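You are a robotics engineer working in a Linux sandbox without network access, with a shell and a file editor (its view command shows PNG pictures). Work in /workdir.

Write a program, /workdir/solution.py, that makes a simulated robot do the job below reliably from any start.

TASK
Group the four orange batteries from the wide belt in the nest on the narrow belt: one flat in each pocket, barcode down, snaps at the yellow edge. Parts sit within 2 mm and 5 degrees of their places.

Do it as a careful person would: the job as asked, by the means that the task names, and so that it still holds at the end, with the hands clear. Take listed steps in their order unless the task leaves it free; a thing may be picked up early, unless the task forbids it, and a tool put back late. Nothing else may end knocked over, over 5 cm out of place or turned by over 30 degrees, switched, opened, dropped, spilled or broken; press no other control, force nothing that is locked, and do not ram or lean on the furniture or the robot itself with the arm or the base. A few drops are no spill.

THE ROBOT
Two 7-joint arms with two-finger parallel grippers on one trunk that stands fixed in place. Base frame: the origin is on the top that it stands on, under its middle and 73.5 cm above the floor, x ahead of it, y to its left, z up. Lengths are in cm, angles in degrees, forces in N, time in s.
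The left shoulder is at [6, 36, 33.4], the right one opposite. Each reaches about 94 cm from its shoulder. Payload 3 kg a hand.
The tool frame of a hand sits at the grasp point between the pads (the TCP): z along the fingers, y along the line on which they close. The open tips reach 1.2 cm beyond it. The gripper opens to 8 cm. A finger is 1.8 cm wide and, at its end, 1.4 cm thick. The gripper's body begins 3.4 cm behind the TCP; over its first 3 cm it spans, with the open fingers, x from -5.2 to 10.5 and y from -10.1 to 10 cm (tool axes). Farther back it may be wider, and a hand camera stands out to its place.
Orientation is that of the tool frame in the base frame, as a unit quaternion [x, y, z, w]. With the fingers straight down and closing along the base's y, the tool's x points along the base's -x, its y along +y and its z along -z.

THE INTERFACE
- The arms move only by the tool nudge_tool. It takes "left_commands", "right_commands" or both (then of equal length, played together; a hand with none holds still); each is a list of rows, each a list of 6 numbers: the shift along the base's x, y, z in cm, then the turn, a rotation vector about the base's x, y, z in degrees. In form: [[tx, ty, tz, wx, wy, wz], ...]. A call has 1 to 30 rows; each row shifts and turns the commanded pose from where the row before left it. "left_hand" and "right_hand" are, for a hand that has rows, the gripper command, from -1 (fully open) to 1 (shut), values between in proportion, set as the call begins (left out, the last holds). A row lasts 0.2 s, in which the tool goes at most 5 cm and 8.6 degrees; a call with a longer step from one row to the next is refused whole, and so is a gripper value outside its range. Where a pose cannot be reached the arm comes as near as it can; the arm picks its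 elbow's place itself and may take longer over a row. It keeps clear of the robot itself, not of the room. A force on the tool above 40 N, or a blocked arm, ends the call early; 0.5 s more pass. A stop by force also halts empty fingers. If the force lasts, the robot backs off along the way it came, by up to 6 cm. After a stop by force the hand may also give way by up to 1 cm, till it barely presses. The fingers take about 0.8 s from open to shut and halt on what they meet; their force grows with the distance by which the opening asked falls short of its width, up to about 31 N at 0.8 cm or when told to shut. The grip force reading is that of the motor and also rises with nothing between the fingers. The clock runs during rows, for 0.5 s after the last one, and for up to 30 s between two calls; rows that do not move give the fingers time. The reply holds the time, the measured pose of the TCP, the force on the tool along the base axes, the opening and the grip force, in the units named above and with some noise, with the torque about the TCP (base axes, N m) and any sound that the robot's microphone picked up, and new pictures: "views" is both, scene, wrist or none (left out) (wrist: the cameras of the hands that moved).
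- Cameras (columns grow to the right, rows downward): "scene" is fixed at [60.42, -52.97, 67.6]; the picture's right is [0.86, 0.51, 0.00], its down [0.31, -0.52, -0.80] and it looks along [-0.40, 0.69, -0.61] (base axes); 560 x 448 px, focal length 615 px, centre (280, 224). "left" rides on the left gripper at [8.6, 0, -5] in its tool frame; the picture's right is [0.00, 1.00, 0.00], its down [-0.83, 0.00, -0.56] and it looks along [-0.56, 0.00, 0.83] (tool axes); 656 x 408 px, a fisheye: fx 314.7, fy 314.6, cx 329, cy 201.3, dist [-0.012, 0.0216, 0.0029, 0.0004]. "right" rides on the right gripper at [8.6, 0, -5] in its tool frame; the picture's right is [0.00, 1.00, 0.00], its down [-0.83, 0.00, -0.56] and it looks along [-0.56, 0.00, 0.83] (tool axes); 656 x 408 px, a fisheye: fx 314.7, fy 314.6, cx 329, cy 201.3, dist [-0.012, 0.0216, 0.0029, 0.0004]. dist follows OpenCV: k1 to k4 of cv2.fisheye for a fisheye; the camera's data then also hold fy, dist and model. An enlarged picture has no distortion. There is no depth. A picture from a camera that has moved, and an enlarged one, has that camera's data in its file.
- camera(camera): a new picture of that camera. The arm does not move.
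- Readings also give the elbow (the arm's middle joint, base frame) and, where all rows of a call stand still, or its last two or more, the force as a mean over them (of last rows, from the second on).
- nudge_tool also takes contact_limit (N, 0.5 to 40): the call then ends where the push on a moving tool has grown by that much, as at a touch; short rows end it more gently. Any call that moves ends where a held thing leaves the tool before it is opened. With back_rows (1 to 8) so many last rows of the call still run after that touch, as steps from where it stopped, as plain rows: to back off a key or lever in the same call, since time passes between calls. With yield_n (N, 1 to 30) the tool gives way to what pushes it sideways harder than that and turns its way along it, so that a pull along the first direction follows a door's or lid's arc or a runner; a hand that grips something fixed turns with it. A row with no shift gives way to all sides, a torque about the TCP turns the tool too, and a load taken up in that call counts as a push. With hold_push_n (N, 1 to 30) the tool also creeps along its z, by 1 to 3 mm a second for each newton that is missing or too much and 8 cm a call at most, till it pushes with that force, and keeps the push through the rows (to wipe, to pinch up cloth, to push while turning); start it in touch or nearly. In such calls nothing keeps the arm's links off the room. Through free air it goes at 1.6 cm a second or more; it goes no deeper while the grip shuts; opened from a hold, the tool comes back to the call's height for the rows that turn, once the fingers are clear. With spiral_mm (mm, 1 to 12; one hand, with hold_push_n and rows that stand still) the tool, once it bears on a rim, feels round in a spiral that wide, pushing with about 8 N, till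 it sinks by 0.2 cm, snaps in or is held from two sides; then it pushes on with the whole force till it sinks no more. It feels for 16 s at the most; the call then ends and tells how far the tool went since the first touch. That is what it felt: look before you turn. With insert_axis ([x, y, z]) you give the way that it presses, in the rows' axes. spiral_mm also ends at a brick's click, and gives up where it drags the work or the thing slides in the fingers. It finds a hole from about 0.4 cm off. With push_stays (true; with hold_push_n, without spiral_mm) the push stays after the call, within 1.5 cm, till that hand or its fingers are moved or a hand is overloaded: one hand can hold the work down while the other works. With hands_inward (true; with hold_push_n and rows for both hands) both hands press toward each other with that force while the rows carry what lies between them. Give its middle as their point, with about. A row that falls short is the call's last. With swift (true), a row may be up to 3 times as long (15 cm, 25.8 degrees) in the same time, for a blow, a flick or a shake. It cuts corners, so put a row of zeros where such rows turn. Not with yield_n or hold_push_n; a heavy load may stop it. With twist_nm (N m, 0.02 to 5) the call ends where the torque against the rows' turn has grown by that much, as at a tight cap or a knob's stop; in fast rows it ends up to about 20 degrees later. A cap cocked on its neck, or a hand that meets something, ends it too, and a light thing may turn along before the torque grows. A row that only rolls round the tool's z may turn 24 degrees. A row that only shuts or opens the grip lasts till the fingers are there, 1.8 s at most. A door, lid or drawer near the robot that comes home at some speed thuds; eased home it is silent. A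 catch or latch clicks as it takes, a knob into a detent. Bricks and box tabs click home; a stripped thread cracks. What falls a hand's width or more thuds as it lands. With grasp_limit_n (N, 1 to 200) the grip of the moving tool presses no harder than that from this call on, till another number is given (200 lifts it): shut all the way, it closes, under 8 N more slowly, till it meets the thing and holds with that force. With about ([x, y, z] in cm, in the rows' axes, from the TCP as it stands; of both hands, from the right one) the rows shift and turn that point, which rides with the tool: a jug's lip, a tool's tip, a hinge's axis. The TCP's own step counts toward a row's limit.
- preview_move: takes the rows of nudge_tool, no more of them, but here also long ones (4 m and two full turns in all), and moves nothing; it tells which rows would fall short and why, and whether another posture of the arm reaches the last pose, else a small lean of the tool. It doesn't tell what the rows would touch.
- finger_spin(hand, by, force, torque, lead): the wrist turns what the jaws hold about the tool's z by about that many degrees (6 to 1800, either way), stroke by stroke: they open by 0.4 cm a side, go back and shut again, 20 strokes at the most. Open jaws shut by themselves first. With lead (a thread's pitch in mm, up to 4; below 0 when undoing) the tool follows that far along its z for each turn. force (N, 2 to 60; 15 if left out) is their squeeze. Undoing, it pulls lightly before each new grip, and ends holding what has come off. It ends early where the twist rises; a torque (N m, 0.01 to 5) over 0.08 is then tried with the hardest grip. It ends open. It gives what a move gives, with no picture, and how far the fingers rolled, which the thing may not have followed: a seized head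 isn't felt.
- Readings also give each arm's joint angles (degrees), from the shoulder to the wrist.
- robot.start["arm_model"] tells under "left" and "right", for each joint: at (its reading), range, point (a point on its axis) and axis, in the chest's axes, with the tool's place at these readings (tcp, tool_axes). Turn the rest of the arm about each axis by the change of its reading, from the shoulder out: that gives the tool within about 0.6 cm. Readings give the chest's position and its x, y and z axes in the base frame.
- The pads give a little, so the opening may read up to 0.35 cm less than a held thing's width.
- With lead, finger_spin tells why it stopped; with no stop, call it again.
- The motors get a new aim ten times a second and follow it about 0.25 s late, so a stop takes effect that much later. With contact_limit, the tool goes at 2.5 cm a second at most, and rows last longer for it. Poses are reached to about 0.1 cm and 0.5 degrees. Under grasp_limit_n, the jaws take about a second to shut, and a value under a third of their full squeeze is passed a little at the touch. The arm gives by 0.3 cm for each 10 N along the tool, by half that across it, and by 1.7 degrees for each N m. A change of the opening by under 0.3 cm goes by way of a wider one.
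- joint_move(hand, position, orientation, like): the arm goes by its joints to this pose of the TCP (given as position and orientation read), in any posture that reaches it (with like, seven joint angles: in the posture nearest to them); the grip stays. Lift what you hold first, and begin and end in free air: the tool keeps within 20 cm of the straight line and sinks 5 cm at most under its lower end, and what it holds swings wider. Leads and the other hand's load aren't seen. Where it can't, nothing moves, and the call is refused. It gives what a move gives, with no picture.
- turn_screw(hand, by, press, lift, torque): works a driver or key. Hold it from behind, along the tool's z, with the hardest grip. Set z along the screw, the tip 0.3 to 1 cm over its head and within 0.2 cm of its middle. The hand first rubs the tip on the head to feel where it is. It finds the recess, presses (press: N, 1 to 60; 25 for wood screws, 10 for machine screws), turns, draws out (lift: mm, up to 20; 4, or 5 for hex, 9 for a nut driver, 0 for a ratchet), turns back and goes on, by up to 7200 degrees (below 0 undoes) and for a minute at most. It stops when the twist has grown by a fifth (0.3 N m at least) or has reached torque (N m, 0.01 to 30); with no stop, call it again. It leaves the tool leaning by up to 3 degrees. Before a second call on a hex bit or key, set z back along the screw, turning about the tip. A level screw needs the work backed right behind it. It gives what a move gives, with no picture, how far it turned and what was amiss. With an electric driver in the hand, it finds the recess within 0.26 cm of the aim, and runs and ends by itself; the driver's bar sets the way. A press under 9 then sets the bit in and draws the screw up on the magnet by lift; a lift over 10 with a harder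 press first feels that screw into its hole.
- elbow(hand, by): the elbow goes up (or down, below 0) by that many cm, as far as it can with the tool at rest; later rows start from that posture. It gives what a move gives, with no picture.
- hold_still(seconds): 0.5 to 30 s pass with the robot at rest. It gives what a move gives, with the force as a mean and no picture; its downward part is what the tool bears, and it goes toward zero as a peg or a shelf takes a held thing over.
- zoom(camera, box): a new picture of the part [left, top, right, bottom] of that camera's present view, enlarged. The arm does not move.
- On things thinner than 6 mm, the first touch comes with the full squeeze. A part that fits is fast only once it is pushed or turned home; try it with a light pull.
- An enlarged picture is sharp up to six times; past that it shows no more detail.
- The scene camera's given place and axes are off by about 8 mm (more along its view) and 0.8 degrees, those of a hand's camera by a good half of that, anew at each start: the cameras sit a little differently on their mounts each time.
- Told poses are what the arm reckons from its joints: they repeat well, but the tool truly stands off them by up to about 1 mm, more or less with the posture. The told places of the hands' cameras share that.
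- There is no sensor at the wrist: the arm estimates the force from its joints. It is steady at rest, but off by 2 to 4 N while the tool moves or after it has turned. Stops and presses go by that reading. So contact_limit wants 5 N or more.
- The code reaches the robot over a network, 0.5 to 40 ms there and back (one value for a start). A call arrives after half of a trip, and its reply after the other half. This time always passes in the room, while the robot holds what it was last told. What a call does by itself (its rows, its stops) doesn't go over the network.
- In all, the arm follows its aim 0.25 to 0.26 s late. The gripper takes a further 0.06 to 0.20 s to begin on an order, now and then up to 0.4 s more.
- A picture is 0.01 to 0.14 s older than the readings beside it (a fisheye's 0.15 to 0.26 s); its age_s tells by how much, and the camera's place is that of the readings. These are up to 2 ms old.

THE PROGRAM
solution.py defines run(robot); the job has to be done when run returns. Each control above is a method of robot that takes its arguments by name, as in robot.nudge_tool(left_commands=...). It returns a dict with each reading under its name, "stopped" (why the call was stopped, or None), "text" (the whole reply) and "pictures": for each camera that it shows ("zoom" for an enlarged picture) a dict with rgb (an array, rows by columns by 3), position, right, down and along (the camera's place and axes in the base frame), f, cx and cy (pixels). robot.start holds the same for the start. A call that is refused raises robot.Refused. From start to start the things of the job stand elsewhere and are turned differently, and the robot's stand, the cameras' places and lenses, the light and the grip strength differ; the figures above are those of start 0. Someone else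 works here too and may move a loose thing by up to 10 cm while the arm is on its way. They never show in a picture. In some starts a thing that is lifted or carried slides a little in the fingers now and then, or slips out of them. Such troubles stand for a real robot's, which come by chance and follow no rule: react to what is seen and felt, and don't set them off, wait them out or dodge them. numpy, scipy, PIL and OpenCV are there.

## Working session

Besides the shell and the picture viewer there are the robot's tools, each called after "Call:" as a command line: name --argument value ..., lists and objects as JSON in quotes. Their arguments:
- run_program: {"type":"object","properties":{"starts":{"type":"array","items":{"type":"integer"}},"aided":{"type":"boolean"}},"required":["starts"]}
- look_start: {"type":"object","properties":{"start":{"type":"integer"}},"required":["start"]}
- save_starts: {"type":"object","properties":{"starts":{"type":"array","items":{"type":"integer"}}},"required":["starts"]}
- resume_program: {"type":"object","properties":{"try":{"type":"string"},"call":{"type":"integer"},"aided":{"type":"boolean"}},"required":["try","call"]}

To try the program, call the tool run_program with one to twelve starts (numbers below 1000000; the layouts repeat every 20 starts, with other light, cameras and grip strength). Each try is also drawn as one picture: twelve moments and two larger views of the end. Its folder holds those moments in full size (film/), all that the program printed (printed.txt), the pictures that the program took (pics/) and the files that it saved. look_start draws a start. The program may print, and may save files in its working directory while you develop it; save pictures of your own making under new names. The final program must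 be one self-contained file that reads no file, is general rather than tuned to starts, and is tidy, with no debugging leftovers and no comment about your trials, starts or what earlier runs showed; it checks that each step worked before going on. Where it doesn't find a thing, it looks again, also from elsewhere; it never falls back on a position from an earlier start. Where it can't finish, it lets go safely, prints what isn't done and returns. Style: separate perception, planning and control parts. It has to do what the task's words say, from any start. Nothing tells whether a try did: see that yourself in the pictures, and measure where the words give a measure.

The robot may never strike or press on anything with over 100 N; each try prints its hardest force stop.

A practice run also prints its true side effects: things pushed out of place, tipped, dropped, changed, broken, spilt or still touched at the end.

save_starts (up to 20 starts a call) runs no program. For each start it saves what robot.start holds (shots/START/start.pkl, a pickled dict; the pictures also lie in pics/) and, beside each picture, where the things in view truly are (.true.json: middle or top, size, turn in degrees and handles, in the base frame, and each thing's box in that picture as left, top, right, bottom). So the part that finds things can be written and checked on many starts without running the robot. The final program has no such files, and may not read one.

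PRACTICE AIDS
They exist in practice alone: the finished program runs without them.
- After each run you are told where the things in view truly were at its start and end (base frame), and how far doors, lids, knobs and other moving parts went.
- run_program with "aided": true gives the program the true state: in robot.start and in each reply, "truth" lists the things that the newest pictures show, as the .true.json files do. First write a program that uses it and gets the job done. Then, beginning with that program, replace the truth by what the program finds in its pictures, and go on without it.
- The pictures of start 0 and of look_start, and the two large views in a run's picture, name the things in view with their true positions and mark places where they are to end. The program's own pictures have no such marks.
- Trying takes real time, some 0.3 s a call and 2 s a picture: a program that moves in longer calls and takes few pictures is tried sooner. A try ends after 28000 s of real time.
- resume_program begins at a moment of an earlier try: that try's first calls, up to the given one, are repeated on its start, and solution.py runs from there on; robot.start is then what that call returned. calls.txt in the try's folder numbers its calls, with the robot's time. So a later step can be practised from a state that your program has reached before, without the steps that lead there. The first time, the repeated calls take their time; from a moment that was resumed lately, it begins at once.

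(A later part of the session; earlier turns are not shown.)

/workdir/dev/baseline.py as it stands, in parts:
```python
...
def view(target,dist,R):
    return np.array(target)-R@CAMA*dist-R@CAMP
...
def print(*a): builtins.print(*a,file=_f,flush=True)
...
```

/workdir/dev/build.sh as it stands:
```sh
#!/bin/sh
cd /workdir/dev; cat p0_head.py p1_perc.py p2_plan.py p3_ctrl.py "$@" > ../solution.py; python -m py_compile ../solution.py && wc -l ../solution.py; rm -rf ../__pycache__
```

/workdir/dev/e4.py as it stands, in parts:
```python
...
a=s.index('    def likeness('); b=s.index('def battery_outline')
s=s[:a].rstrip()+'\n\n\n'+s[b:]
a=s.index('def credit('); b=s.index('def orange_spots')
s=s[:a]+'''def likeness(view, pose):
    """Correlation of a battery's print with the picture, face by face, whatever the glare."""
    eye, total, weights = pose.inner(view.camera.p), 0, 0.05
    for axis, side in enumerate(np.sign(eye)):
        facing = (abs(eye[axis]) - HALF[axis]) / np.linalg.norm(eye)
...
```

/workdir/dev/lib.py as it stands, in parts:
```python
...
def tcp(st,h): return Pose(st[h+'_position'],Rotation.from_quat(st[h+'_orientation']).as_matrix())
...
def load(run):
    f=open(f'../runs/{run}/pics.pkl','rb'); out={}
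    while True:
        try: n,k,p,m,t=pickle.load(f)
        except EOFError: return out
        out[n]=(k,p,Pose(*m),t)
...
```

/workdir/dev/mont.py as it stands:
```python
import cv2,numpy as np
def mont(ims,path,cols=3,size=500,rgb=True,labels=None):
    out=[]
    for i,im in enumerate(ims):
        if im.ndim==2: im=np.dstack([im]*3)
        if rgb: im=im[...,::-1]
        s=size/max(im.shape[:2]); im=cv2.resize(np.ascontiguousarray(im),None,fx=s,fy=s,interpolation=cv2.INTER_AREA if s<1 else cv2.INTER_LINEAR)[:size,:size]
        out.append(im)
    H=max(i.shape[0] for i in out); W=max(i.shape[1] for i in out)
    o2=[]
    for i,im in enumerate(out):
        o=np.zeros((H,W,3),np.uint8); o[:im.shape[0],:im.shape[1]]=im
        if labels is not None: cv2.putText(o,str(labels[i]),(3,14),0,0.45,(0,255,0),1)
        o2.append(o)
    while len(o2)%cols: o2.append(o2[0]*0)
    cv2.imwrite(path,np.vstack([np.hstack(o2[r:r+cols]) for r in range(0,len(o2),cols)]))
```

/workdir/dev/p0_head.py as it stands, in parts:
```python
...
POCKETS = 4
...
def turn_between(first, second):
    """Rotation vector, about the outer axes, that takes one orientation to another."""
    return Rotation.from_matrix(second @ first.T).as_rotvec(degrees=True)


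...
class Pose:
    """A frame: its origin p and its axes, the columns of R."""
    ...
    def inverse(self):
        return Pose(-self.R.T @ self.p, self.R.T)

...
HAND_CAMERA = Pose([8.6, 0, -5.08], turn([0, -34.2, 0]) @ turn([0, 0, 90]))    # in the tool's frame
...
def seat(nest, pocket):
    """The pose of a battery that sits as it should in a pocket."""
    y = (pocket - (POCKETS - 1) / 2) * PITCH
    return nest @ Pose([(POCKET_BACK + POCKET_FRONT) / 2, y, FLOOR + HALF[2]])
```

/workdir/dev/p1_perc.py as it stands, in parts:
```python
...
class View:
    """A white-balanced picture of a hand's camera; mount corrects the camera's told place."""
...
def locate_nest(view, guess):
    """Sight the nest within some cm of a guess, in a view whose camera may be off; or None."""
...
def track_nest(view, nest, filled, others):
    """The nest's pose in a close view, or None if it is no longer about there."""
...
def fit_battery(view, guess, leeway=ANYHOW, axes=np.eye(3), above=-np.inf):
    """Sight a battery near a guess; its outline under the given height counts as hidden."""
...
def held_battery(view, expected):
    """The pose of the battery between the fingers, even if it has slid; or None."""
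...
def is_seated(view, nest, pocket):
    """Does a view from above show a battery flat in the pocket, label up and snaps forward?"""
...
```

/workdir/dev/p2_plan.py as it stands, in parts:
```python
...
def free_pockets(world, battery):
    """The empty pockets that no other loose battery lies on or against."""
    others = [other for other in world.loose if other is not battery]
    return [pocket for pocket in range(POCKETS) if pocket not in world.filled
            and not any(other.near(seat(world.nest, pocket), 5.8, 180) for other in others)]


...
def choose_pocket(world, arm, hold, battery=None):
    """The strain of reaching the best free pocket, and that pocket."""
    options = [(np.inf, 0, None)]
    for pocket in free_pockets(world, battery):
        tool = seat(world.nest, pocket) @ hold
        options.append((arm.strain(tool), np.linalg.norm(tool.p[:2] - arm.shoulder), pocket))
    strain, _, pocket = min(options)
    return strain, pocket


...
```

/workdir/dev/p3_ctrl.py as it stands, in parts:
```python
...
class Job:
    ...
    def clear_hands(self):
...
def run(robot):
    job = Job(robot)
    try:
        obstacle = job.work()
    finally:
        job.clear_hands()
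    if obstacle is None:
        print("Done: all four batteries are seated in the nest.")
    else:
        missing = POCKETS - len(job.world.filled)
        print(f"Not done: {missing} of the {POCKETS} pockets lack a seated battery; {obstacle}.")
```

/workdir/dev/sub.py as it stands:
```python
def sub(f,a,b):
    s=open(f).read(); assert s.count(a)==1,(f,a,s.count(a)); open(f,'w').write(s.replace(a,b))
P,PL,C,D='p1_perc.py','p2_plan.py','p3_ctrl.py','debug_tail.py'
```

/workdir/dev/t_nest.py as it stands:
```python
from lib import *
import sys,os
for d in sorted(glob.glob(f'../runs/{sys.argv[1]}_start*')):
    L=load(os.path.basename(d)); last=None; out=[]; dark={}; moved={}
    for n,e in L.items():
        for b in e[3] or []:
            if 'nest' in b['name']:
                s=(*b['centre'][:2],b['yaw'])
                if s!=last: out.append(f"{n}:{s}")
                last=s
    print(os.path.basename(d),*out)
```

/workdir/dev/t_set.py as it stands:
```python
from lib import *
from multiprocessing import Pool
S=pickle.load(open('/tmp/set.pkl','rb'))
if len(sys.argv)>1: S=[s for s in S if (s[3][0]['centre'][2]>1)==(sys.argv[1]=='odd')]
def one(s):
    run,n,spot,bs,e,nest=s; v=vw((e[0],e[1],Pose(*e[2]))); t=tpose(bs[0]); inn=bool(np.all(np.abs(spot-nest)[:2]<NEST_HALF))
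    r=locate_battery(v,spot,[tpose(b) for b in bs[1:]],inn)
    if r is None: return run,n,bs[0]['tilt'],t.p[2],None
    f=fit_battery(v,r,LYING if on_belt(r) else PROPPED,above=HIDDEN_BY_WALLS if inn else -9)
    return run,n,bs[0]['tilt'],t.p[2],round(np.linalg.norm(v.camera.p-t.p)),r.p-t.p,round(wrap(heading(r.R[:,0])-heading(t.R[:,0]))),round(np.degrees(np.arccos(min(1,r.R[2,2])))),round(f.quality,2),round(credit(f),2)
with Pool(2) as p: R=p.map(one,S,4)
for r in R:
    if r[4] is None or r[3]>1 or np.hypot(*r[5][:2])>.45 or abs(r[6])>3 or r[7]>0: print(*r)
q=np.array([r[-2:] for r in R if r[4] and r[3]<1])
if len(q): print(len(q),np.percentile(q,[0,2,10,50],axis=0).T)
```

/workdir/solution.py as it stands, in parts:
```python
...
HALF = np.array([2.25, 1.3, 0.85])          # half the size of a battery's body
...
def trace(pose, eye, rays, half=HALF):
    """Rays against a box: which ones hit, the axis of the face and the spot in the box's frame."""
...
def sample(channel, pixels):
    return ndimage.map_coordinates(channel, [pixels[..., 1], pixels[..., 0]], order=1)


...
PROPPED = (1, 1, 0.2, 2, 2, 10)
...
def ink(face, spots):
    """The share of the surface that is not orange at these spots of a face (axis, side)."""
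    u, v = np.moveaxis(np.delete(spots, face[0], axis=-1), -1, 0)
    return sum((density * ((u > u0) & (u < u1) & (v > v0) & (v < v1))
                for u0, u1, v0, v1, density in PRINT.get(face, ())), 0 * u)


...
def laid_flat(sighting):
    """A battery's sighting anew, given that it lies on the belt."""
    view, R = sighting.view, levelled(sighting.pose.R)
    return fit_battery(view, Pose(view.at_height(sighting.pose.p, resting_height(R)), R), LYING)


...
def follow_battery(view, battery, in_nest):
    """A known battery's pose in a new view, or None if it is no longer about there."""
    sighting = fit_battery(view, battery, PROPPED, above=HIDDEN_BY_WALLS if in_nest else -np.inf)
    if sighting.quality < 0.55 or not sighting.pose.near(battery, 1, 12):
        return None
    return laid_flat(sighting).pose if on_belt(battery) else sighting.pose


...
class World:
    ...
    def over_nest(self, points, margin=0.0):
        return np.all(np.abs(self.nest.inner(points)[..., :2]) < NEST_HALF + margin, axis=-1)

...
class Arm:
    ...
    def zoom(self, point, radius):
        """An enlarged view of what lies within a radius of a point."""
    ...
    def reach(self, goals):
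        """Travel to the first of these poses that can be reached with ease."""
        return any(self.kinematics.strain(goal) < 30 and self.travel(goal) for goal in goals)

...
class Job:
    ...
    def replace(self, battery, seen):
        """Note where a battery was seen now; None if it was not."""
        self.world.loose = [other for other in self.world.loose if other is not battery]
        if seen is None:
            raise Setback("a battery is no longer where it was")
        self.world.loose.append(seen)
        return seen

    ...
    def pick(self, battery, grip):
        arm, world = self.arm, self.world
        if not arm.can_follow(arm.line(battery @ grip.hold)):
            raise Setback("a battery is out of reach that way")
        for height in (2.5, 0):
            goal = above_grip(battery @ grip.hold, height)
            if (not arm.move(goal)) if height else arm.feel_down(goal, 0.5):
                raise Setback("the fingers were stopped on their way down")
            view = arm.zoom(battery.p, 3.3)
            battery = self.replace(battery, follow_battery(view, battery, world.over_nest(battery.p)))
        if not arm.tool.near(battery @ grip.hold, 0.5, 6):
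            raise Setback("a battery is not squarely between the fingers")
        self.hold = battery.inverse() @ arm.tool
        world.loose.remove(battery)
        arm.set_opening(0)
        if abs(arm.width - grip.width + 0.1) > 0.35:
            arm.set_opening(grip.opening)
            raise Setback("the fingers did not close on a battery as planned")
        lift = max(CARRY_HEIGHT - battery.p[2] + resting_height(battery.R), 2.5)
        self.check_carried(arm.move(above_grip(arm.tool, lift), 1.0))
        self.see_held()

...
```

```bash
cd /workdir/dev; for s in 14 7; do echo == $s; grep -E "SCENARIO|choose_grip|!" ../runs/016_start$s/mylog.txt | cut -c1-200; done; echo == 2; grep -E "SCENARIO|choose_grip|!|PREVIEW|REFUSED" ../runs/016_start2/mylog.txt | cut -c1-200 | head -70
```

```text
== 14
  55   77.5  SCENARIO roll
  77  101.7  SCENARIO roll
  81  103.5  SCENARIO DONE
  81  103.5  choose_grip [] -> [<[ 40.43 -10.89   0.85] yaw -111.9 z[0. 0. 1.]>, Grip(['left', 10.0, -3.0, 1.0, 1.0, 0.0, 1.0] open 4.2 at [0.  0.  1.2])] 0.6s
 106  131.1  choose_grip [] -> [<[ 28.92 -21.31   0.85] yaw 123.9 z[-0. -0.  1.]>, Grip(['left', 7.0, -5.0, 1.0, 1.0, 0.0, 1.0] open 4.2 at [-0.   0.   1.2])] 0.3s
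 135  169.8  choose_grip [] -> [<[25.75 16.23  0.85] yaw 36.3 z[ 0. -0.  1.]>, Grip(['right', 6.0, 4.0, 1.0, 1.0, 0.0, 1.0] open 4.2 at [ 0.  -0.   1.2])] 0.3s
 163  203.6  choose_grip [] -> [<[31.41 -4.48  0.85] yaw -50.1 z[ 0. -0. -1.]>, Grip(['right', 8.0, -1.0, 0.0, 1.0, -17.0, 0.0] open 6.4 at [ 0.15 -0.2  -0.96])] 0.2s
 188  234.8  choose_grip [] -> [<[36.7  -9.68  1.3 ] yaw -95.0 z[-0. -1.  0.]>, Grip(['right', 9.0, -2.0, 0.0, 1.0, -22.0, 0.0] open 6.4 at [ 0.15 -1.    0.26])] 0.1s
 210  258.9  choose_grip [] -> [<[ 38.72 -10.91   0.85] yaw -95.2 z[-0.  0.  1.]>, Grip(['right', 10.0, -3.0, 1.0, -1.0, 0.0, 1.0] open 4.2 at [-0.   0.   1.2])] 0.1s
== 7
  56   76.2  SCENARIO roll
  78   99.6  SCENARIO roll
  82  101.3  SCENARIO DONE
  82  101.3  choose_grip [] -> [<[33.57 10.02  0.85] yaw -46.5 z[ 0. -0.  1.]>, Grip(['right', 8.0, 3.0, 1.0, -1.0, 0.0, 1.0] open 4.2 at [ 0.  -0.   1.2])] 0.5s
 110  130.8  choose_grip [] -> [<[36.53 22.83  0.85] yaw -106.7 z[-0. -0.  1.]>, Grip(['right', 9.0, 6.0, 1.0, 1.0, 0.0, 1.0] open 4.2 at [-0.   0.   1.2])] 0.4s
 140  168.3  choose_grip [] -> [<[ 34.16 -24.33   0.85] yaw 9.7 z[ 0. -0.  1.]>, Grip(['left', 9.0, -6.0, 1.0, 1.0, 0.0, 1.0] open 4.2 at [ 0.  -0.   1.2])] 0.2s
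 168  201.6  choose_grip [] -> [<[40.71 -3.11  0.85] yaw 39.9 z[ 0.  0. -1.]>, Grip(['left', 10.0, -1.0, 0.0, 1.0, -22.0, 0.0] open 6.4 at [ 0.15 -0.26 -1.  ])] 0.1s
 193  229.7  choose_grip [] -> [<[38.4   2.25  1.3 ] yaw -6.2 z[-0. -1. -0.]>, Grip(['left', 10.0, 1.0, 0.0, 1.0, -22.0, 0.0] open 6.4 at [ 0.15 -1.    0.26])] 0.1s
 215  253.5  choose_grip [] -> [<[53.42  1.81  0.85] yaw -6.5 z[-0.  0.  1.]>, Grip(['left', 13.0, 0.0, 1.0, 1.0, 0.0, 1.0] open 4.2 at [-0.   0.   1.2])] 0.4s
== 2
  35   58.5    REFUSED joint_move it found no way there; nothing moved
  51   74.6   PREVIEW right hand would fall short: row 6, 7, 8, 9, 10 (row 6: the arm would meet the robot's body; short by 0.1 cm and 6.0 degrees; no clear posture reaches the last pose from here; it
  52   74.6   PREVIEW right hand would fall short: row 6, 7, 8, 9, 10 (row 6: the arm would meet the robot's body; short by 0.1 cm and 7.0 degrees; no clear posture reaches the last pose from here; it
  53   74.6   PREVIEW right hand would fall short: row 6, 7, 8, 9, 10 (row 6: the arm would meet the robot's body; short by 0.0 cm and 5.0 degrees; no clear posture reaches the last pose from here; it
  56   81.0  SCENARIO roll
  79  108.1   PREVIEW right hand would fall short: row 5, 6, 7, 8, 9, 10 (row 5: the arm would meet the other arm; short by 0.0 cm and 3.0 degrees; no clear posture reaches the last pose from here; it
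  80  108.1   PREVIEW right hand would fall short: row 5, 6, 7, 8, 9, 10 (row 5: the arm would meet the other arm; short by 0.0 cm and 4.0 degrees; no clear posture reaches the last pose from here; it
  81  108.1   PREVIEW right hand would fall short: row 5, 6, 7, 8, 9, 10 (row 5: the arm would meet the other arm; short by 0.0 cm and 3.0 degrees; no clear posture reaches the last pose from here; it
  84  114.4  SCENARIO roll
 107  141.2   PREVIEW right hand would fall short: row 5, 6, 7, 8, 9, 10 (row 5: the arm would meet the other arm; short by 0.0 cm and 3.0 degrees; no clear posture reaches the last pose from here; it
 108  141.2   PREVIEW right hand would fall short: row 5, 6, 7, 8, 9, 10 (row 5: the arm would meet the other arm; short by 0.0 cm and 4.0 degrees; no clear posture reaches the last pose from here; it
 109  141.2   PREVIEW right hand would fall short: row 5, 6, 7, 8, 9, 10 (row 5: the arm would meet the other arm; short by 0.0 cm and 3.0 degrees; no clear posture reaches the last pose from here; it
 112  147.7  SCENARIO roll
 135  175.1   PREVIEW right hand would fall short: row 5, 6, 7, 8, 9, 10 (row 5: the arm would meet the other arm; short by 0.1 cm and 3.0 degrees; no clear posture reaches the last pose from here; it
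 136  175.1   PREVIEW right hand would fall short: row 5, 6, 7, 8, 9, 10 (row 5: the arm would meet the other arm; short by 0.0 cm and 3.0 degrees; no clear posture reaches the last pose from here; it
 137  175.1   PREVIEW right hand would fall short: row 5, 6, 7, 8, 9, 10 (row 5: the arm would meet the other arm; short by 0.0 cm and 3.0 degrees; no clear posture reaches the last pose from here; it
 140  181.9  SCENARIO roll
 163  210.5   PREVIEW right hand would fall short: row 6, 7, 8, 9, 10 (row 6: the arm would meet the robot's body; short by 0.1 cm and 6.0 degrees; no clear posture reaches the last pose from here; it
 164  210.5   PREVIEW right hand would fall short: row 5, 6, 7, 8, 9, 10 (row 5: the arm would meet the other arm; short by 0.0 cm and 5.0 degrees; no clear posture reaches the last pose from here; it
 165  210.5   PREVIEW right hand would fall short: row 6, 7, 8, 9, 10 (row 6: the arm would meet the robot's body; short by 0.0 cm and 5.0 degrees; no clear posture reaches the last pose from here; it
 168  216.8  SCENARIO roll
 191  243.4   PREVIEW right hand would fall short: row 6, 7, 8, 9, 10 (row 6: the arm would meet the robot's body; short by 0.1 cm and 6.0 degrees; no clear posture reaches the last pose from here; it
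 192  243.4   PREVIEW right hand would fall short: row 5, 6, 7, 8, 9, 10 (row 5: the arm would meet the other arm; short by 0.0 cm and 5.0 degrees; no clear posture reaches the last pose from here; it
 193  243.4   PREVIEW right hand would fall short: row 5, 6, 7, 8, 9, 10 (row 5: the arm would meet the other arm; short by 0.0 cm and 3.0 degrees; no clear posture reaches the last pose from here; it
 196  250.0  SCENARIO roll
 219  277.4   PREVIEW right hand would fall short: row 6, 7, 8, 9, 10 (row 6: the arm would meet the robot's body; short by 0.1 cm and 6.0 degrees; no clear posture reaches the last pose from here; it
 220  277.4   PREVIEW right hand would fall short: row 5, 6, 7, 8, 9, 10 (row 5: the arm would meet the other arm; short by 0.0 cm and 5.0 degrees; no clear posture reaches the last pose from here; it
 221  277.4   PREVIEW right hand would fall short: row 6, 7, 8, 9, 10 (row 6: the arm would meet the robot's body; short by 0.0 cm and 6.0 degrees; no clear posture reaches the last pose from here; it
 224  284.1  SCENARIO roll
 232  297.1    REFUSED joint_move it found no way there; nothing moved
 249  313.6   PREVIEW right hand would fall short: row 6, 7, 8, 9, 10 (row 6: the arm would meet the robot's body; short by 0.1 cm and 6.0 degrees; no clear posture reaches the last pose from here; it
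 250  313.6   PREVIEW right hand would fall short: row 6, 7, 8, 9, 10 (row 6: the arm would meet the robot's body; short by 0.1 cm and 7.0 degrees; no clear posture reaches the last pose from here; it
 251  313.6   PREVIEW right hand would fall short: row 6, 7, 8, 9, 10 (row 6: the arm would meet the robot's body; short by 0.0 cm and 5.0 degrees; no clear posture reaches the last pose from here; it
 254  321.1  SCENARIO roll
 277  349.8   PREVIEW right hand would fall short: row 5, 6, 7, 8, 9, 10 (row 5: the arm would meet the other arm; short by 0.1 cm and 3.0 degrees; no clear posture reaches the last pose from here; it
 278  349.8   PREVIEW right hand would fall short: row 5, 6, 7, 8, 9, 10 (row 5: the arm would meet the other arm; short by 0.0 cm and 3.0 degrees; no clear posture reaches the last pose from here; it
 279  349.8   PREVIEW right hand would fall short: row 6, 7, 8, 9, 10 (row 6: the arm would meet the other arm; short by 0.1 cm and 7.0 degrees; no clear posture reaches the last pose from here; it do
 282  356.1  SCENARIO roll
 305  385.5   PREVIEW right hand would fall short: row 6, 7, 8, 9, 10 (row 6: the arm would meet the robot's body; short by 0.1 cm and 6.0 degrees; no clear posture reaches the last pose from here; it
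 306  385.5   PREVIEW right hand would fall short: row 5, 6, 7, 8, 9, 10 (row 5: the arm would meet the other arm; short by 0.0 cm and 5.0 degrees; no clear posture reaches the last pose from here; it
 307  385.5   PREVIEW right hand would fall short: row 6, 7, 8, 9, 10 (row 6: the arm would meet the robot's body; short by 0.0 cm and 5.0 degrees; no clear posture reaches the last pose from here; it
 310  391.9  SCENARIO roll
 332  418.6   PREVIEW right hand would fall short: row 5, 6, 7, 8, 9, 10 (row 5: the arm would meet the other arm; short by 0.0 cm and 3.0 degrees; no clear posture reaches the last pose from here; it
 333  418.6   PREVIEW right hand would fall short: row 5, 6, 7, 8, 9, 10 (row 5: the arm would meet the other arm; short by 0.0 cm and 3.0 degrees; no clear posture reaches the last pose from here; it
 334  418.6   PREVIEW right hand would fall short: row 5, 6, 7, 8, 9, 10 (row 5: the arm would meet the other arm; short by 0.0 cm and 3.0 degrees; no clear posture reaches the last pose from here; it
 337  425.0  SCENARIO roll
 360  454.8   PREVIEW right hand would fall short: row 5, 6, 7, 8, 9, 10 (row 5: the arm would meet the other arm; short by 0.0 cm and 3.0 degrees; no clear posture reaches the last pose from here; it
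 361  454.8   PREVIEW right hand would fall short: row 5, 6, 7, 8, 9, 10 (row 5: the arm would meet the other arm; short by 0.0 cm and 3.0 degrees; no clear posture reaches the last pose from here; it
 362  454.8   PREVIEW right hand would fall short: row 5, 6, 7, 8, 9, 10 (row 5: the arm would meet the other arm; short by 0.0 cm and 3.0 degrees; no clear posture reaches the last pose from here; it
 365  461.3  SCENARIO roll
 373  474.9    REFUSED joint_move it found no way there; nothing moved
 390  492.2   PREVIEW right hand would fall short: row 6, 7, 8, 9, 10 (row 6: the arm would meet the robot's body; short by 0.1 cm and 5.0 degrees; no clear posture reaches the last pose from here; it
 391  492.2   PREVIEW right hand would fall short: row 6, 7, 8, 9, 10 (row 6: the arm would meet the robot's body; short by 0.1 cm and 7.0 degrees; no clear posture reaches the last pose from here; it
 392  492.2   PREVIEW right hand would fall short: row 6, 7, 8, 9, 10 (row 6: the arm would meet the robot's body; short by 0.0 cm and 4.0 degrees; no clear posture reaches the last pose from here; it
 395  498.7  SCENARIO roll
 417  526.2   PREVIEW right hand would fall short: row 6, 7, 8, 9, 10 (row 6: the arm would meet the other arm; short by 0.1 cm and 6.0 degrees; no clear posture reaches the last pose from here; it do
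 418  526.2   PREVIEW right hand would fall short: row 6, 7, 8, 9, 10 (row 6: the arm would meet the other arm; short by 0.1 cm and 7.0 degrees; no clear posture reaches the last pose from here; it do
 419  526.2   PREVIEW right hand would fall short: row 6, 7, 8, 9, 10 (row 6: the arm would meet the other arm; short by 0.0 cm and 6.0 degrees; no clear posture reaches the last pose from here; it do
 422  532.6  SCENARIO roll
 445  560.4   PREVIEW right hand would fall short: row 6, 7, 8, 9, 10 (row 6: the arm would meet the other arm; short by 0.1 cm and 6.0 degrees; no clear posture reaches the last pose from here; it do
 446  560.4   PREVIEW right hand would fall short: row 6, 7, 8, 9, 10 (row 6: the arm would meet the other arm; short by 0.1 cm and 7.0 degrees; no clear posture reaches the last pose from here; it do
 447  560.4   PREVIEW right hand would fall short: row 6, 7, 8, 9, 10 (row 6: the arm would meet the other arm; short by 0.0 cm and 6.0 degrees; no clear posture reaches the last pose from here; it do
 450  566.8  SCENARIO roll
 475  598.8  SCENARIO roll
 493  613.7   PREVIEW left hand would fall short: row 10 (row 10: the arm would meet the other arm; short by 0.2 cm and 3.0 degrees; no clear posture reaches the last pose from here; it does with the 
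 494  613.7   PREVIEW left hand would fall short: row 10 (row 10: the arm would meet the other arm; short by 0.1 cm and 4.0 degrees; no clear posture reaches the last pose from here; it does with the 
 495  613.7   PREVIEW left hand would fall short: row 10 (row 10: the arm would meet the other arm; short by 0.6 cm and 2.0 degrees; no clear posture reaches the last pose from here; it does with the 
 498  620.0  SCENARIO roll
 516  633.5   PREVIEW left hand would fall short: row 10 (row 10: the arm would meet the other arm; short by 0.3 cm and 3.0 degrees; no clear posture reaches the last pose from here; it does with the 
 517  633.5   PREVIEW left hand would fall short: row 10 (row 10: the arm would meet the other arm; short by 0.1 cm and 4.0 degrees; no clear posture reaches the last pose from here; it does with the 
```

```bash
cd /workdir/dev; grep -n -B8 -A3 "stopped while" ../runs/016_start2/mylog.txt | cut -c1-260 | head -30; echo ....; sed -n '/SCENARIO DONE/,$p' ../runs/016_start2/mylog.txt | grep -E "SCENARIO|choose_grip|!|PREVIEW|REFUSED|SEATED" | cut -c1-220
```

```text
932- 786  869.2   follow_battery [<[ 24.73 -19.48   1.3 ] yaw 110.8 z[-0. -1. -0.]>] -> <[ 24.74 -19.46   1.3 ] yaw 110.8 z[-0. -1. -0.]> 0.0s
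933- 787  871.2   nudge l 5 [-0.02  0.03 -2.47 -0.25  0.   -0.09] at [25.09, -19.11, 3.31] miss [-0.04  0.04  0.02] w 6.35 F [-0.1, -0.3, -0.3] 
934- 788  871.2   follow_battery [<[ 24.74 -19.46   1.3 ] yaw 110.8 z[-0. -1. -0.]>] -> <[ 24.71 -19.45   1.3 ] yaw 110.8 z[-0. -1. -0.]> 0.0s
935- 789  873.3   nudge l 1 [0 0 0 0 0 0] at [25.11, -19.11, 3.33] miss [0.02 0.   0.02] w 4.75 F [0.2, 0.5, 0.5] 
936- 790  874.7   nudge l 4 [-0.    0.01  3.2   0.    0.    0.  ] at [25.12, -19.08, 6.49] miss [ 0.01  0.02 -0.04] w 4.75 F [0.7, -0.6, -1.2] 
937- 791  874.7   HELD 3.3 hold [ 0.16 -1.95 -0.55] 42.0 err [-29.17 -22.36   2.59] [-58.58 -84.29  83.9 ] 0.94
938- 791  874.7  > carry [<[ 23.21 -19.87   2.63] yaw -159.3 z[-0.37 -0.   -0.93]>]
939- 793  877.9   nudge l 10 [ -1.91  -0.79  -0.03  22.8  -59.51  -0.07] at [23.4, -19.79, 6.43] miss [ 0.19  0.08 -0.03] w 4.75 F [0.1, 2.4, 0.2] 
940: 793  877.9  ! carry Setback('the arm was stopped while carrying')
941- 793  877.9  > recover []
942- 794  879.0   nudge l 3 [0 0 0 0 0 0] at [23.38, -19.8, 6.45] miss [-0.02 -0.01  0.02] w 4.75 F [0.8, 2.2, 0.1] 
943- 794  879.0   > set_down []
....
 827  920.1  SCENARIO DONE
 827  920.1  choose_grip [] -> [<[24.39 40.39  0.85] yaw -2.0 z[ 0. -0.  1.]>, Grip(['right', 6.0, 10.0, 1.0, -1.0, 0.0, 1.0] open 4.2 at [0.  0.  1.2])] 0.5s
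 828  920.1    REFUSED joint_move it found no way there; nothing moved
 829  920.1    PREVIEW right hand would fall short: row 24, 25 (row 24: the arm would meet the other arm; short by 1.6 cm and 6.0 degrees; no clear posture reaches the last pose from here; it does with the tool turned by
 830  920.1    PREVIEW right hand would fall short: row 9, 10, 11, 12, 13, 14, 15, 16 (row 9: the arm would meet the robot's body; short by 1.0 cm and 5.0 degrees; no clear posture reaches the last pose from here; it doe
 832  927.0    PREVIEW right hand would fall short: row 14, 15 (row 14: the arm would meet the other arm; short by 1.0 cm and 0.0 degrees; no clear posture reaches the last pose from here; it does with the tool turned by
 833  927.0    REFUSED joint_move it found no way there; nothing moved
 833  927.0  ! approach Setback('found no way to a battery')
 833  927.0  choose_grip [] -> [<[24.39 40.39  0.85] yaw -2.0 z[ 0. -0.  1.]>, Grip(['right', 6.0, 10.0, 1.0, -1.0, -10.0, 1.0] open 4.2 at [ 0.12 -0.    1.34])] 1.8s
 834  927.0    REFUSED joint_move it found no way there; nothing moved
 863  958.4    SEATED True 0 [-0.03  0.02  0.06] [ 0.49 -0.69  0.45] 1.0 0.88
 863  958.4  choose_grip [] -> [<[25.42 31.47  0.85] yaw 98.4 z[ 0. -0.  1.]>, Grip(['right', 6.0, 8.0, 1.0, 1.0, -10.0, 1.0] open 4.2 at [-0.12 -0.    1.34])] 1.4s
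 865  961.8    REFUSED joint_move it found no way there; nothing moved
 892  990.9    SEATED True 1 [-0.07 -0.01  0.1 ] [0.53 0.72 0.14] 1.0 0.9
 892  990.9  choose_grip [] -> [<[25.   51.63  0.85] yaw -51.6 z[ 0. -0.  1.]>, Grip(['left', 6.0, 13.0, 0.0, 1.0, -10.0, 0.0] open 6.4 at [0.15 0.12 0.89])] 3.1s
 895  998.6    REFUSED joint_move it found no way there; nothing moved
 903 1005.1   PREVIEW left hand would fall short: row 3, 4 (row 3: the arm would meet the robot's body; short by 1.9 cm and 0.0 degrees; another posture of the arm reaches the last pose)
 903 1005.1  ! pick Setback('a battery is out of reach that way')
 903 1005.1  choose_grip [] -> [<[24.86 51.69  0.85] yaw -51.6 z[ 0. -0.  1.]>, Grip(['left', 6.0, 13.0, 0.0, -1.0, 15.0, 0.0] open 6.4 at [0.15 0.18 0.94])] 2.8s
 928 1039.0  choose_grip [] -> [<[45.21 14.78  0.85] yaw -51.5 z[-0. -0.  1.]>, Grip(['left', 11.0, 4.0, 1.0, 1.0, 0.0, 1.0] open 4.2 at [-0.   0.   1.2])] 0.5s
 954 1067.2    SEATED True 3 [0.01 0.02 0.1 ] [0.45 0.53 0.14] 1.0 0.9
 954 1067.2  choose_grip [] -> [<[43.67  5.13  0.85] yaw 111.1 z[ 0. -0. -1.]>, Grip(['right', 11.0, 1.0, 0.0, 1.0, -22.0, 0.0] open 6.4 at [ 0.15 -0.26 -1.  ])] 0.2s
 980 1095.8  choose_grip [] -> [<[46.12 -4.57  1.3 ] yaw 111.3 z[ 0. -1. -0.]>, Grip(['right', 12.0, -1.0, 0.0, 1.0, -17.0, 0.0] open 6.4 at [ 0.15 -0.96  0.2 ])] 0.1s
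1002 1121.3  choose_grip [] -> [<[46.73 -8.26  0.85] yaw 111.8 z[0. 0. 1.]>, Grip(['right', 12.0, -2.0, 1.0, 1.0, 0.0, 1.0] open 4.2 at [ 0.  -0.   1.2])] 0.1s
1030 1152.3    SEATED True 2 [-0.04  0.    0.08] [0.66 0.97 0.11] 1.0 0.9
1033 1154.2   SEATED True 0 [-0.09 -0.02  0.12] [ 0.83  1.68 -0.02] 1.0 0.9
1036 1156.0   SEATED True 1 [-0.09 -0.03  0.11] [ 0.71  1.48 -0.04] 1.0 0.9
1039 1157.8   SEATED True 2 [-0.04  0.    0.08] [0.73 0.94 0.11] 1.0 0.9
1044 1164.2   SEATED True 3 [0.05 0.06 0.02] [ 0.46 -0.18 -0.03] 1.0 0.87
```

```bash
cd /workdir/dev; for r in 011 012 013; do python t_nest.py $r; done | sed 's/, 90.0)/)/g' | cut -c1-200; cat > /tmp/t.py <<'E'
from lib import *
M=[]
for s in range(20):
    st=pickle.load(open(f'../shots/{s}/start.pkl','rb'))
    for h in ('left','right'):
        v=View(st['pictures'][h]); d=HAND_CAMERA.inverse()@tcp(st,h).inverse()@v.told; M.append([*d.p,*turn_between(np.eye(3),d.R)])
print(np.abs(M).max(0))
print(track_nest(v,Pose([-50,0,0]),{1},[Pose([0,0,1])]), fit_battery(v,Pose([-50,0,0]),above=50).quality, is_seated(v,Pose([-50,0,0]),1), locate_nest(v,Pose([-50,0,0])), held_battery(v,Pose([0,0,0])))
E
cp /tmp/t.py t_tmp.py; python t_tmp.py; rm t_tmp.py
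```

```text
011_start0 4:(53.8, -0.5)
011_start13 7:(48.8, 9.5) 87:(48.8, 9.6)
011_start16 6:(53.8, 9.5)
011_start2 6:(53.8, 9.5)
012_start21 5:(63.8, 9.5)
012_start23 5:(58.8, 9.5) 137:(58.8, 9.4)
012_start24 3:(53.8, -0.5) 143:(53.8, -0.4)
012_start25 3:(63.8, -10.5) 112:(63.8, -10.4) 144:(63.8, -10.3)
012_start26 4:(63.8, 4.5)
012_start27 3:(63.8, 4.5)
012_start28 5:(63.8, 4.5)
012_start29 3:(63.8, -5.5) 143:(63.8, -5.4)
012_start30 3:(53.8, -0.5)
012_start31 3:(63.8, -5.5) 109:(63.8, -5.4)
012_start32 7:(48.8, 4.5) 103:(48.8, 4.6)
012_start34 3:(58.8, -5.5)
013_start35 5:(63.8, 9.5) 94:(63.8, 9.6) 121:(63.8, 9.7)
013_start37 3:(58.8, 9.5) 130:(58.8, 9.6)
013_start38 6:(48.8, -5.5) 133:(48.8, -5.6)
013_start39 3:(58.8, -5.5) 158:(58.8, -5.4)
013_start42 6:(53.8, 9.5) 183:(53.8, 9.6)
013_start45 3:(63.8, -10.5) 119:(63.8, -10.4) 151:(63.8, -10.3)
[0.09 0.09 0.08 0.15 0.14 0.12]
None 0.0 False None None
```

```bash
cd /workdir/dev; python - <<'E'
from sub import *
sub(PL,'''    """The strain of reaching the best free pocket, and that pocket."""
    options = [(np.inf, 0, None)]
    for pocket in free_pockets(world, battery):
        tool = seat(world.nest, pocket) @ hold
        options.append((arm.strain(tool), np.linalg.norm(tool.p[:2] - arm.shoulder), pocket))
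    strain, _, pocket = min(options)
    return strain, pocket
''','''    """The cost of reaching the best free pocket, and that pocket.

    The inner ones come first, so that the fingers need not open between two neighbours.
    """
    options = [(np.inf, 0, None)]
    for pocket in free_pockets(world, battery):
        tool = seat(world.nest, pocket) @ hold
        cost = arm.strain(tool) + 12 * (pocket in (0, POCKETS - 1))
        options.append((cost, np.linalg.norm(tool.p[:2] - arm.shoulder), pocket))
    cost, _, pocket = min(options)
    return cost, pocket
''')
sub(C,'''    finally:
        job.clear_hands()
    if obstacle is None:''','''    except Exception as error:              # whatever went wrong, the hand must still be emptied
        obstacle = f"an error occurred: {error!r}"
    job.clear_hands()
    if obstacle is None:''')
sub(C,'''        missing = POCKETS - len(job.world.filled)
        print(f"Not done: {missing} of the {POCKETS} pockets lack a seated battery; {obstacle}.")''',
'''        seated = len(job.world.filled)
        print(f"Not done: {seated} of {POCKETS} batteries were seen to be seated; {obstacle}.")''')
E
./build.sh; awk 'length>100{print FILENAME": "FNR": "$0}' p0_head.py p1_perc.py p2_plan.py p3_ctrl.py; python -m pyflakes ../solution.py 2>&1 | head; python - <<'E'
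import re,collections,ast
s=open('/workdir/solution.py').read(); t=ast.parse(s); names=set()
for n in ast.walk(t):
    if isinstance(n,(ast.FunctionDef,ast.ClassDef)): names.add(n.name)
    if isinstance(n,ast.Name) and isinstance(n.ctx,ast.Store): names.add(n.id)
    if isinstance(n,ast.Attribute) and isinstance(n.ctx,ast.Store): names.add(n.attr)
c=collections.Counter(re.findall(r'\w+',s)); print([n for n in names if c[n]<2])
for f in ast.walk(t):
    if isinstance(f,ast.FunctionDef):
        st={n.id for n in ast.walk(f) if isinstance(n,ast.Name) and isinstance(n.ctx,ast.Store)}|{a.arg for a in f.args.args}
        ld={n.id for n in ast.walk(f) if isinstance(n,ast.Name) and isinstance(n.ctx,ast.Load)}
        if st-ld-{'_'}: print(f.name,st-ld-{'_'})
E
```

```text
1527 ../solution.py
p1_perc.py: 212:         rows = rows[~(beside | trace(battery, view.camera.p, points - view.camera.p, HALF + 0.1)[0])]
p1_perc.py: 386:         model, seen = (ndimage.gaussian_filter(x, 2).ravel() for x in (ink((axis, side), spots), dark))
p1_perc.py: 452:             bound = fit_battery(view, guess, PROPPED, above=above) if in_nest else laid_flat(unbound)
p2_plan.py: 248:             options.append((costs[cell] + 0.05 * abs(swing) + 300 * blocked + arm.strain(goal), goal))
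p3_ctrl.py: 312:             battery = self.replace(battery, follow_battery(view, battery, world.over_nest(battery.p)))
p3_ctrl.py: 342:         """Carry the battery low to above a goal, by way of an entry point; False if out of reach."""
python3.13: No module named pyflakes
['__matmul__', 'run']
```

```bash
cd /workdir/dev; python - <<'E'
from sub import *
sub(P,'''        rows = rows[~(beside | trace(battery, view.camera.p, points - view.camera.p, HALF + 0.1)[0])]
''','''        behind, _, _ = trace(battery, view.camera.p, points - view.camera.p, HALF + 0.1)
        rows = rows[~(beside | behind)]
''')
sub(P,'''        model, seen = (ndimage.gaussian_filter(x, 2).ravel() for x in (ink((axis, side), spots), dark))
        (a, both), (_, b) = np.cov(model, seen)
        weight = half.prod() * facing ** 2
        total += weight * both / np.sqrt(a * b + 1e-7) * (sample(view.purity, pixels).mean() > 0.1)
        weights += weight
''','''        pair = ndimage.gaussian_filter([ink((axis, side), spots), dark], (0, 2, 2))
        covariance = np.cov(pair.reshape(2, -1))
        weight = half.prod() * facing ** 2
        weights += weight
        if sample(view.purity, pixels).mean() > 0.1:
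            total += weight * covariance[0, 1] / np.sqrt(covariance.diagonal().prod() + 1e-7)
''')
sub(P,'''            bound = fit_battery(view, guess, PROPPED, above=above) if in_nest else laid_flat(unbound)
''','''            bound = (fit_battery(view, guess, PROPPED, above=above) if in_nest
                     else laid_flat(unbound))
''')
sub(PL,'''            options.append((costs[cell] + 0.05 * abs(swing) + 300 * blocked + arm.strain(goal), goal))
''','''            cost = costs[cell] + 0.05 * abs(swing) + 300 * blocked + arm.strain(goal)
            options.append((cost, goal))
''')
sub(C,'''            view = arm.zoom(battery.p, 3.3)
            battery = self.replace(battery, follow_battery(view, battery, world.over_nest(battery.p)))
''','''            seen = follow_battery(arm.zoom(battery.p, 3.3), battery, world.over_nest(battery.p))
            battery = self.replace(battery, seen)
''')
sub(C,'''"""Carry the battery low to above a goal, by way of an entry point; False if out of reach."""''','''"""Carry the battery low, via an entry point, to above a goal; False if out of reach."""''')
E
./build.sh; awk 'length>100' ../solution.py; cp ../solution.py /workdir/dev/final_candidate.py; ls -la /tmp/set.pkl && python t_set.py odd | tail -5; ./build.sh debug_tail.py; grep -n "truth" ../solution.py
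```

```text
1531 ../solution.py
-rw-r--r-- 1 agent agent 201523494 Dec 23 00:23 /tmp/set.pkl
014_start6 106 3 2.1 18 [-0.07 -0.03  0.06] 0 2 0.98 0.74
014_start7 138 17 2.4 23 [0.02 0.05 0.01] -1 17 1.0 0.86
014_start7 144 17 2.4 17 [ 0.04  0.03 -0.  ] -1 16 1.0 0.77
014_start8 102 25 2.4 24 [-0.13  0.06  0.22] 0 25 1.0 0.83
014_start8 108 25 2.4 18 [-0.03  0.01  0.03] 0 24 1.0 0.66
1607 ../solution.py
1590:                pickle.dump((_S['n'], k, p, (m.p, m.R), r.get('truth')), _S['p']); _S['p'].flush()
```

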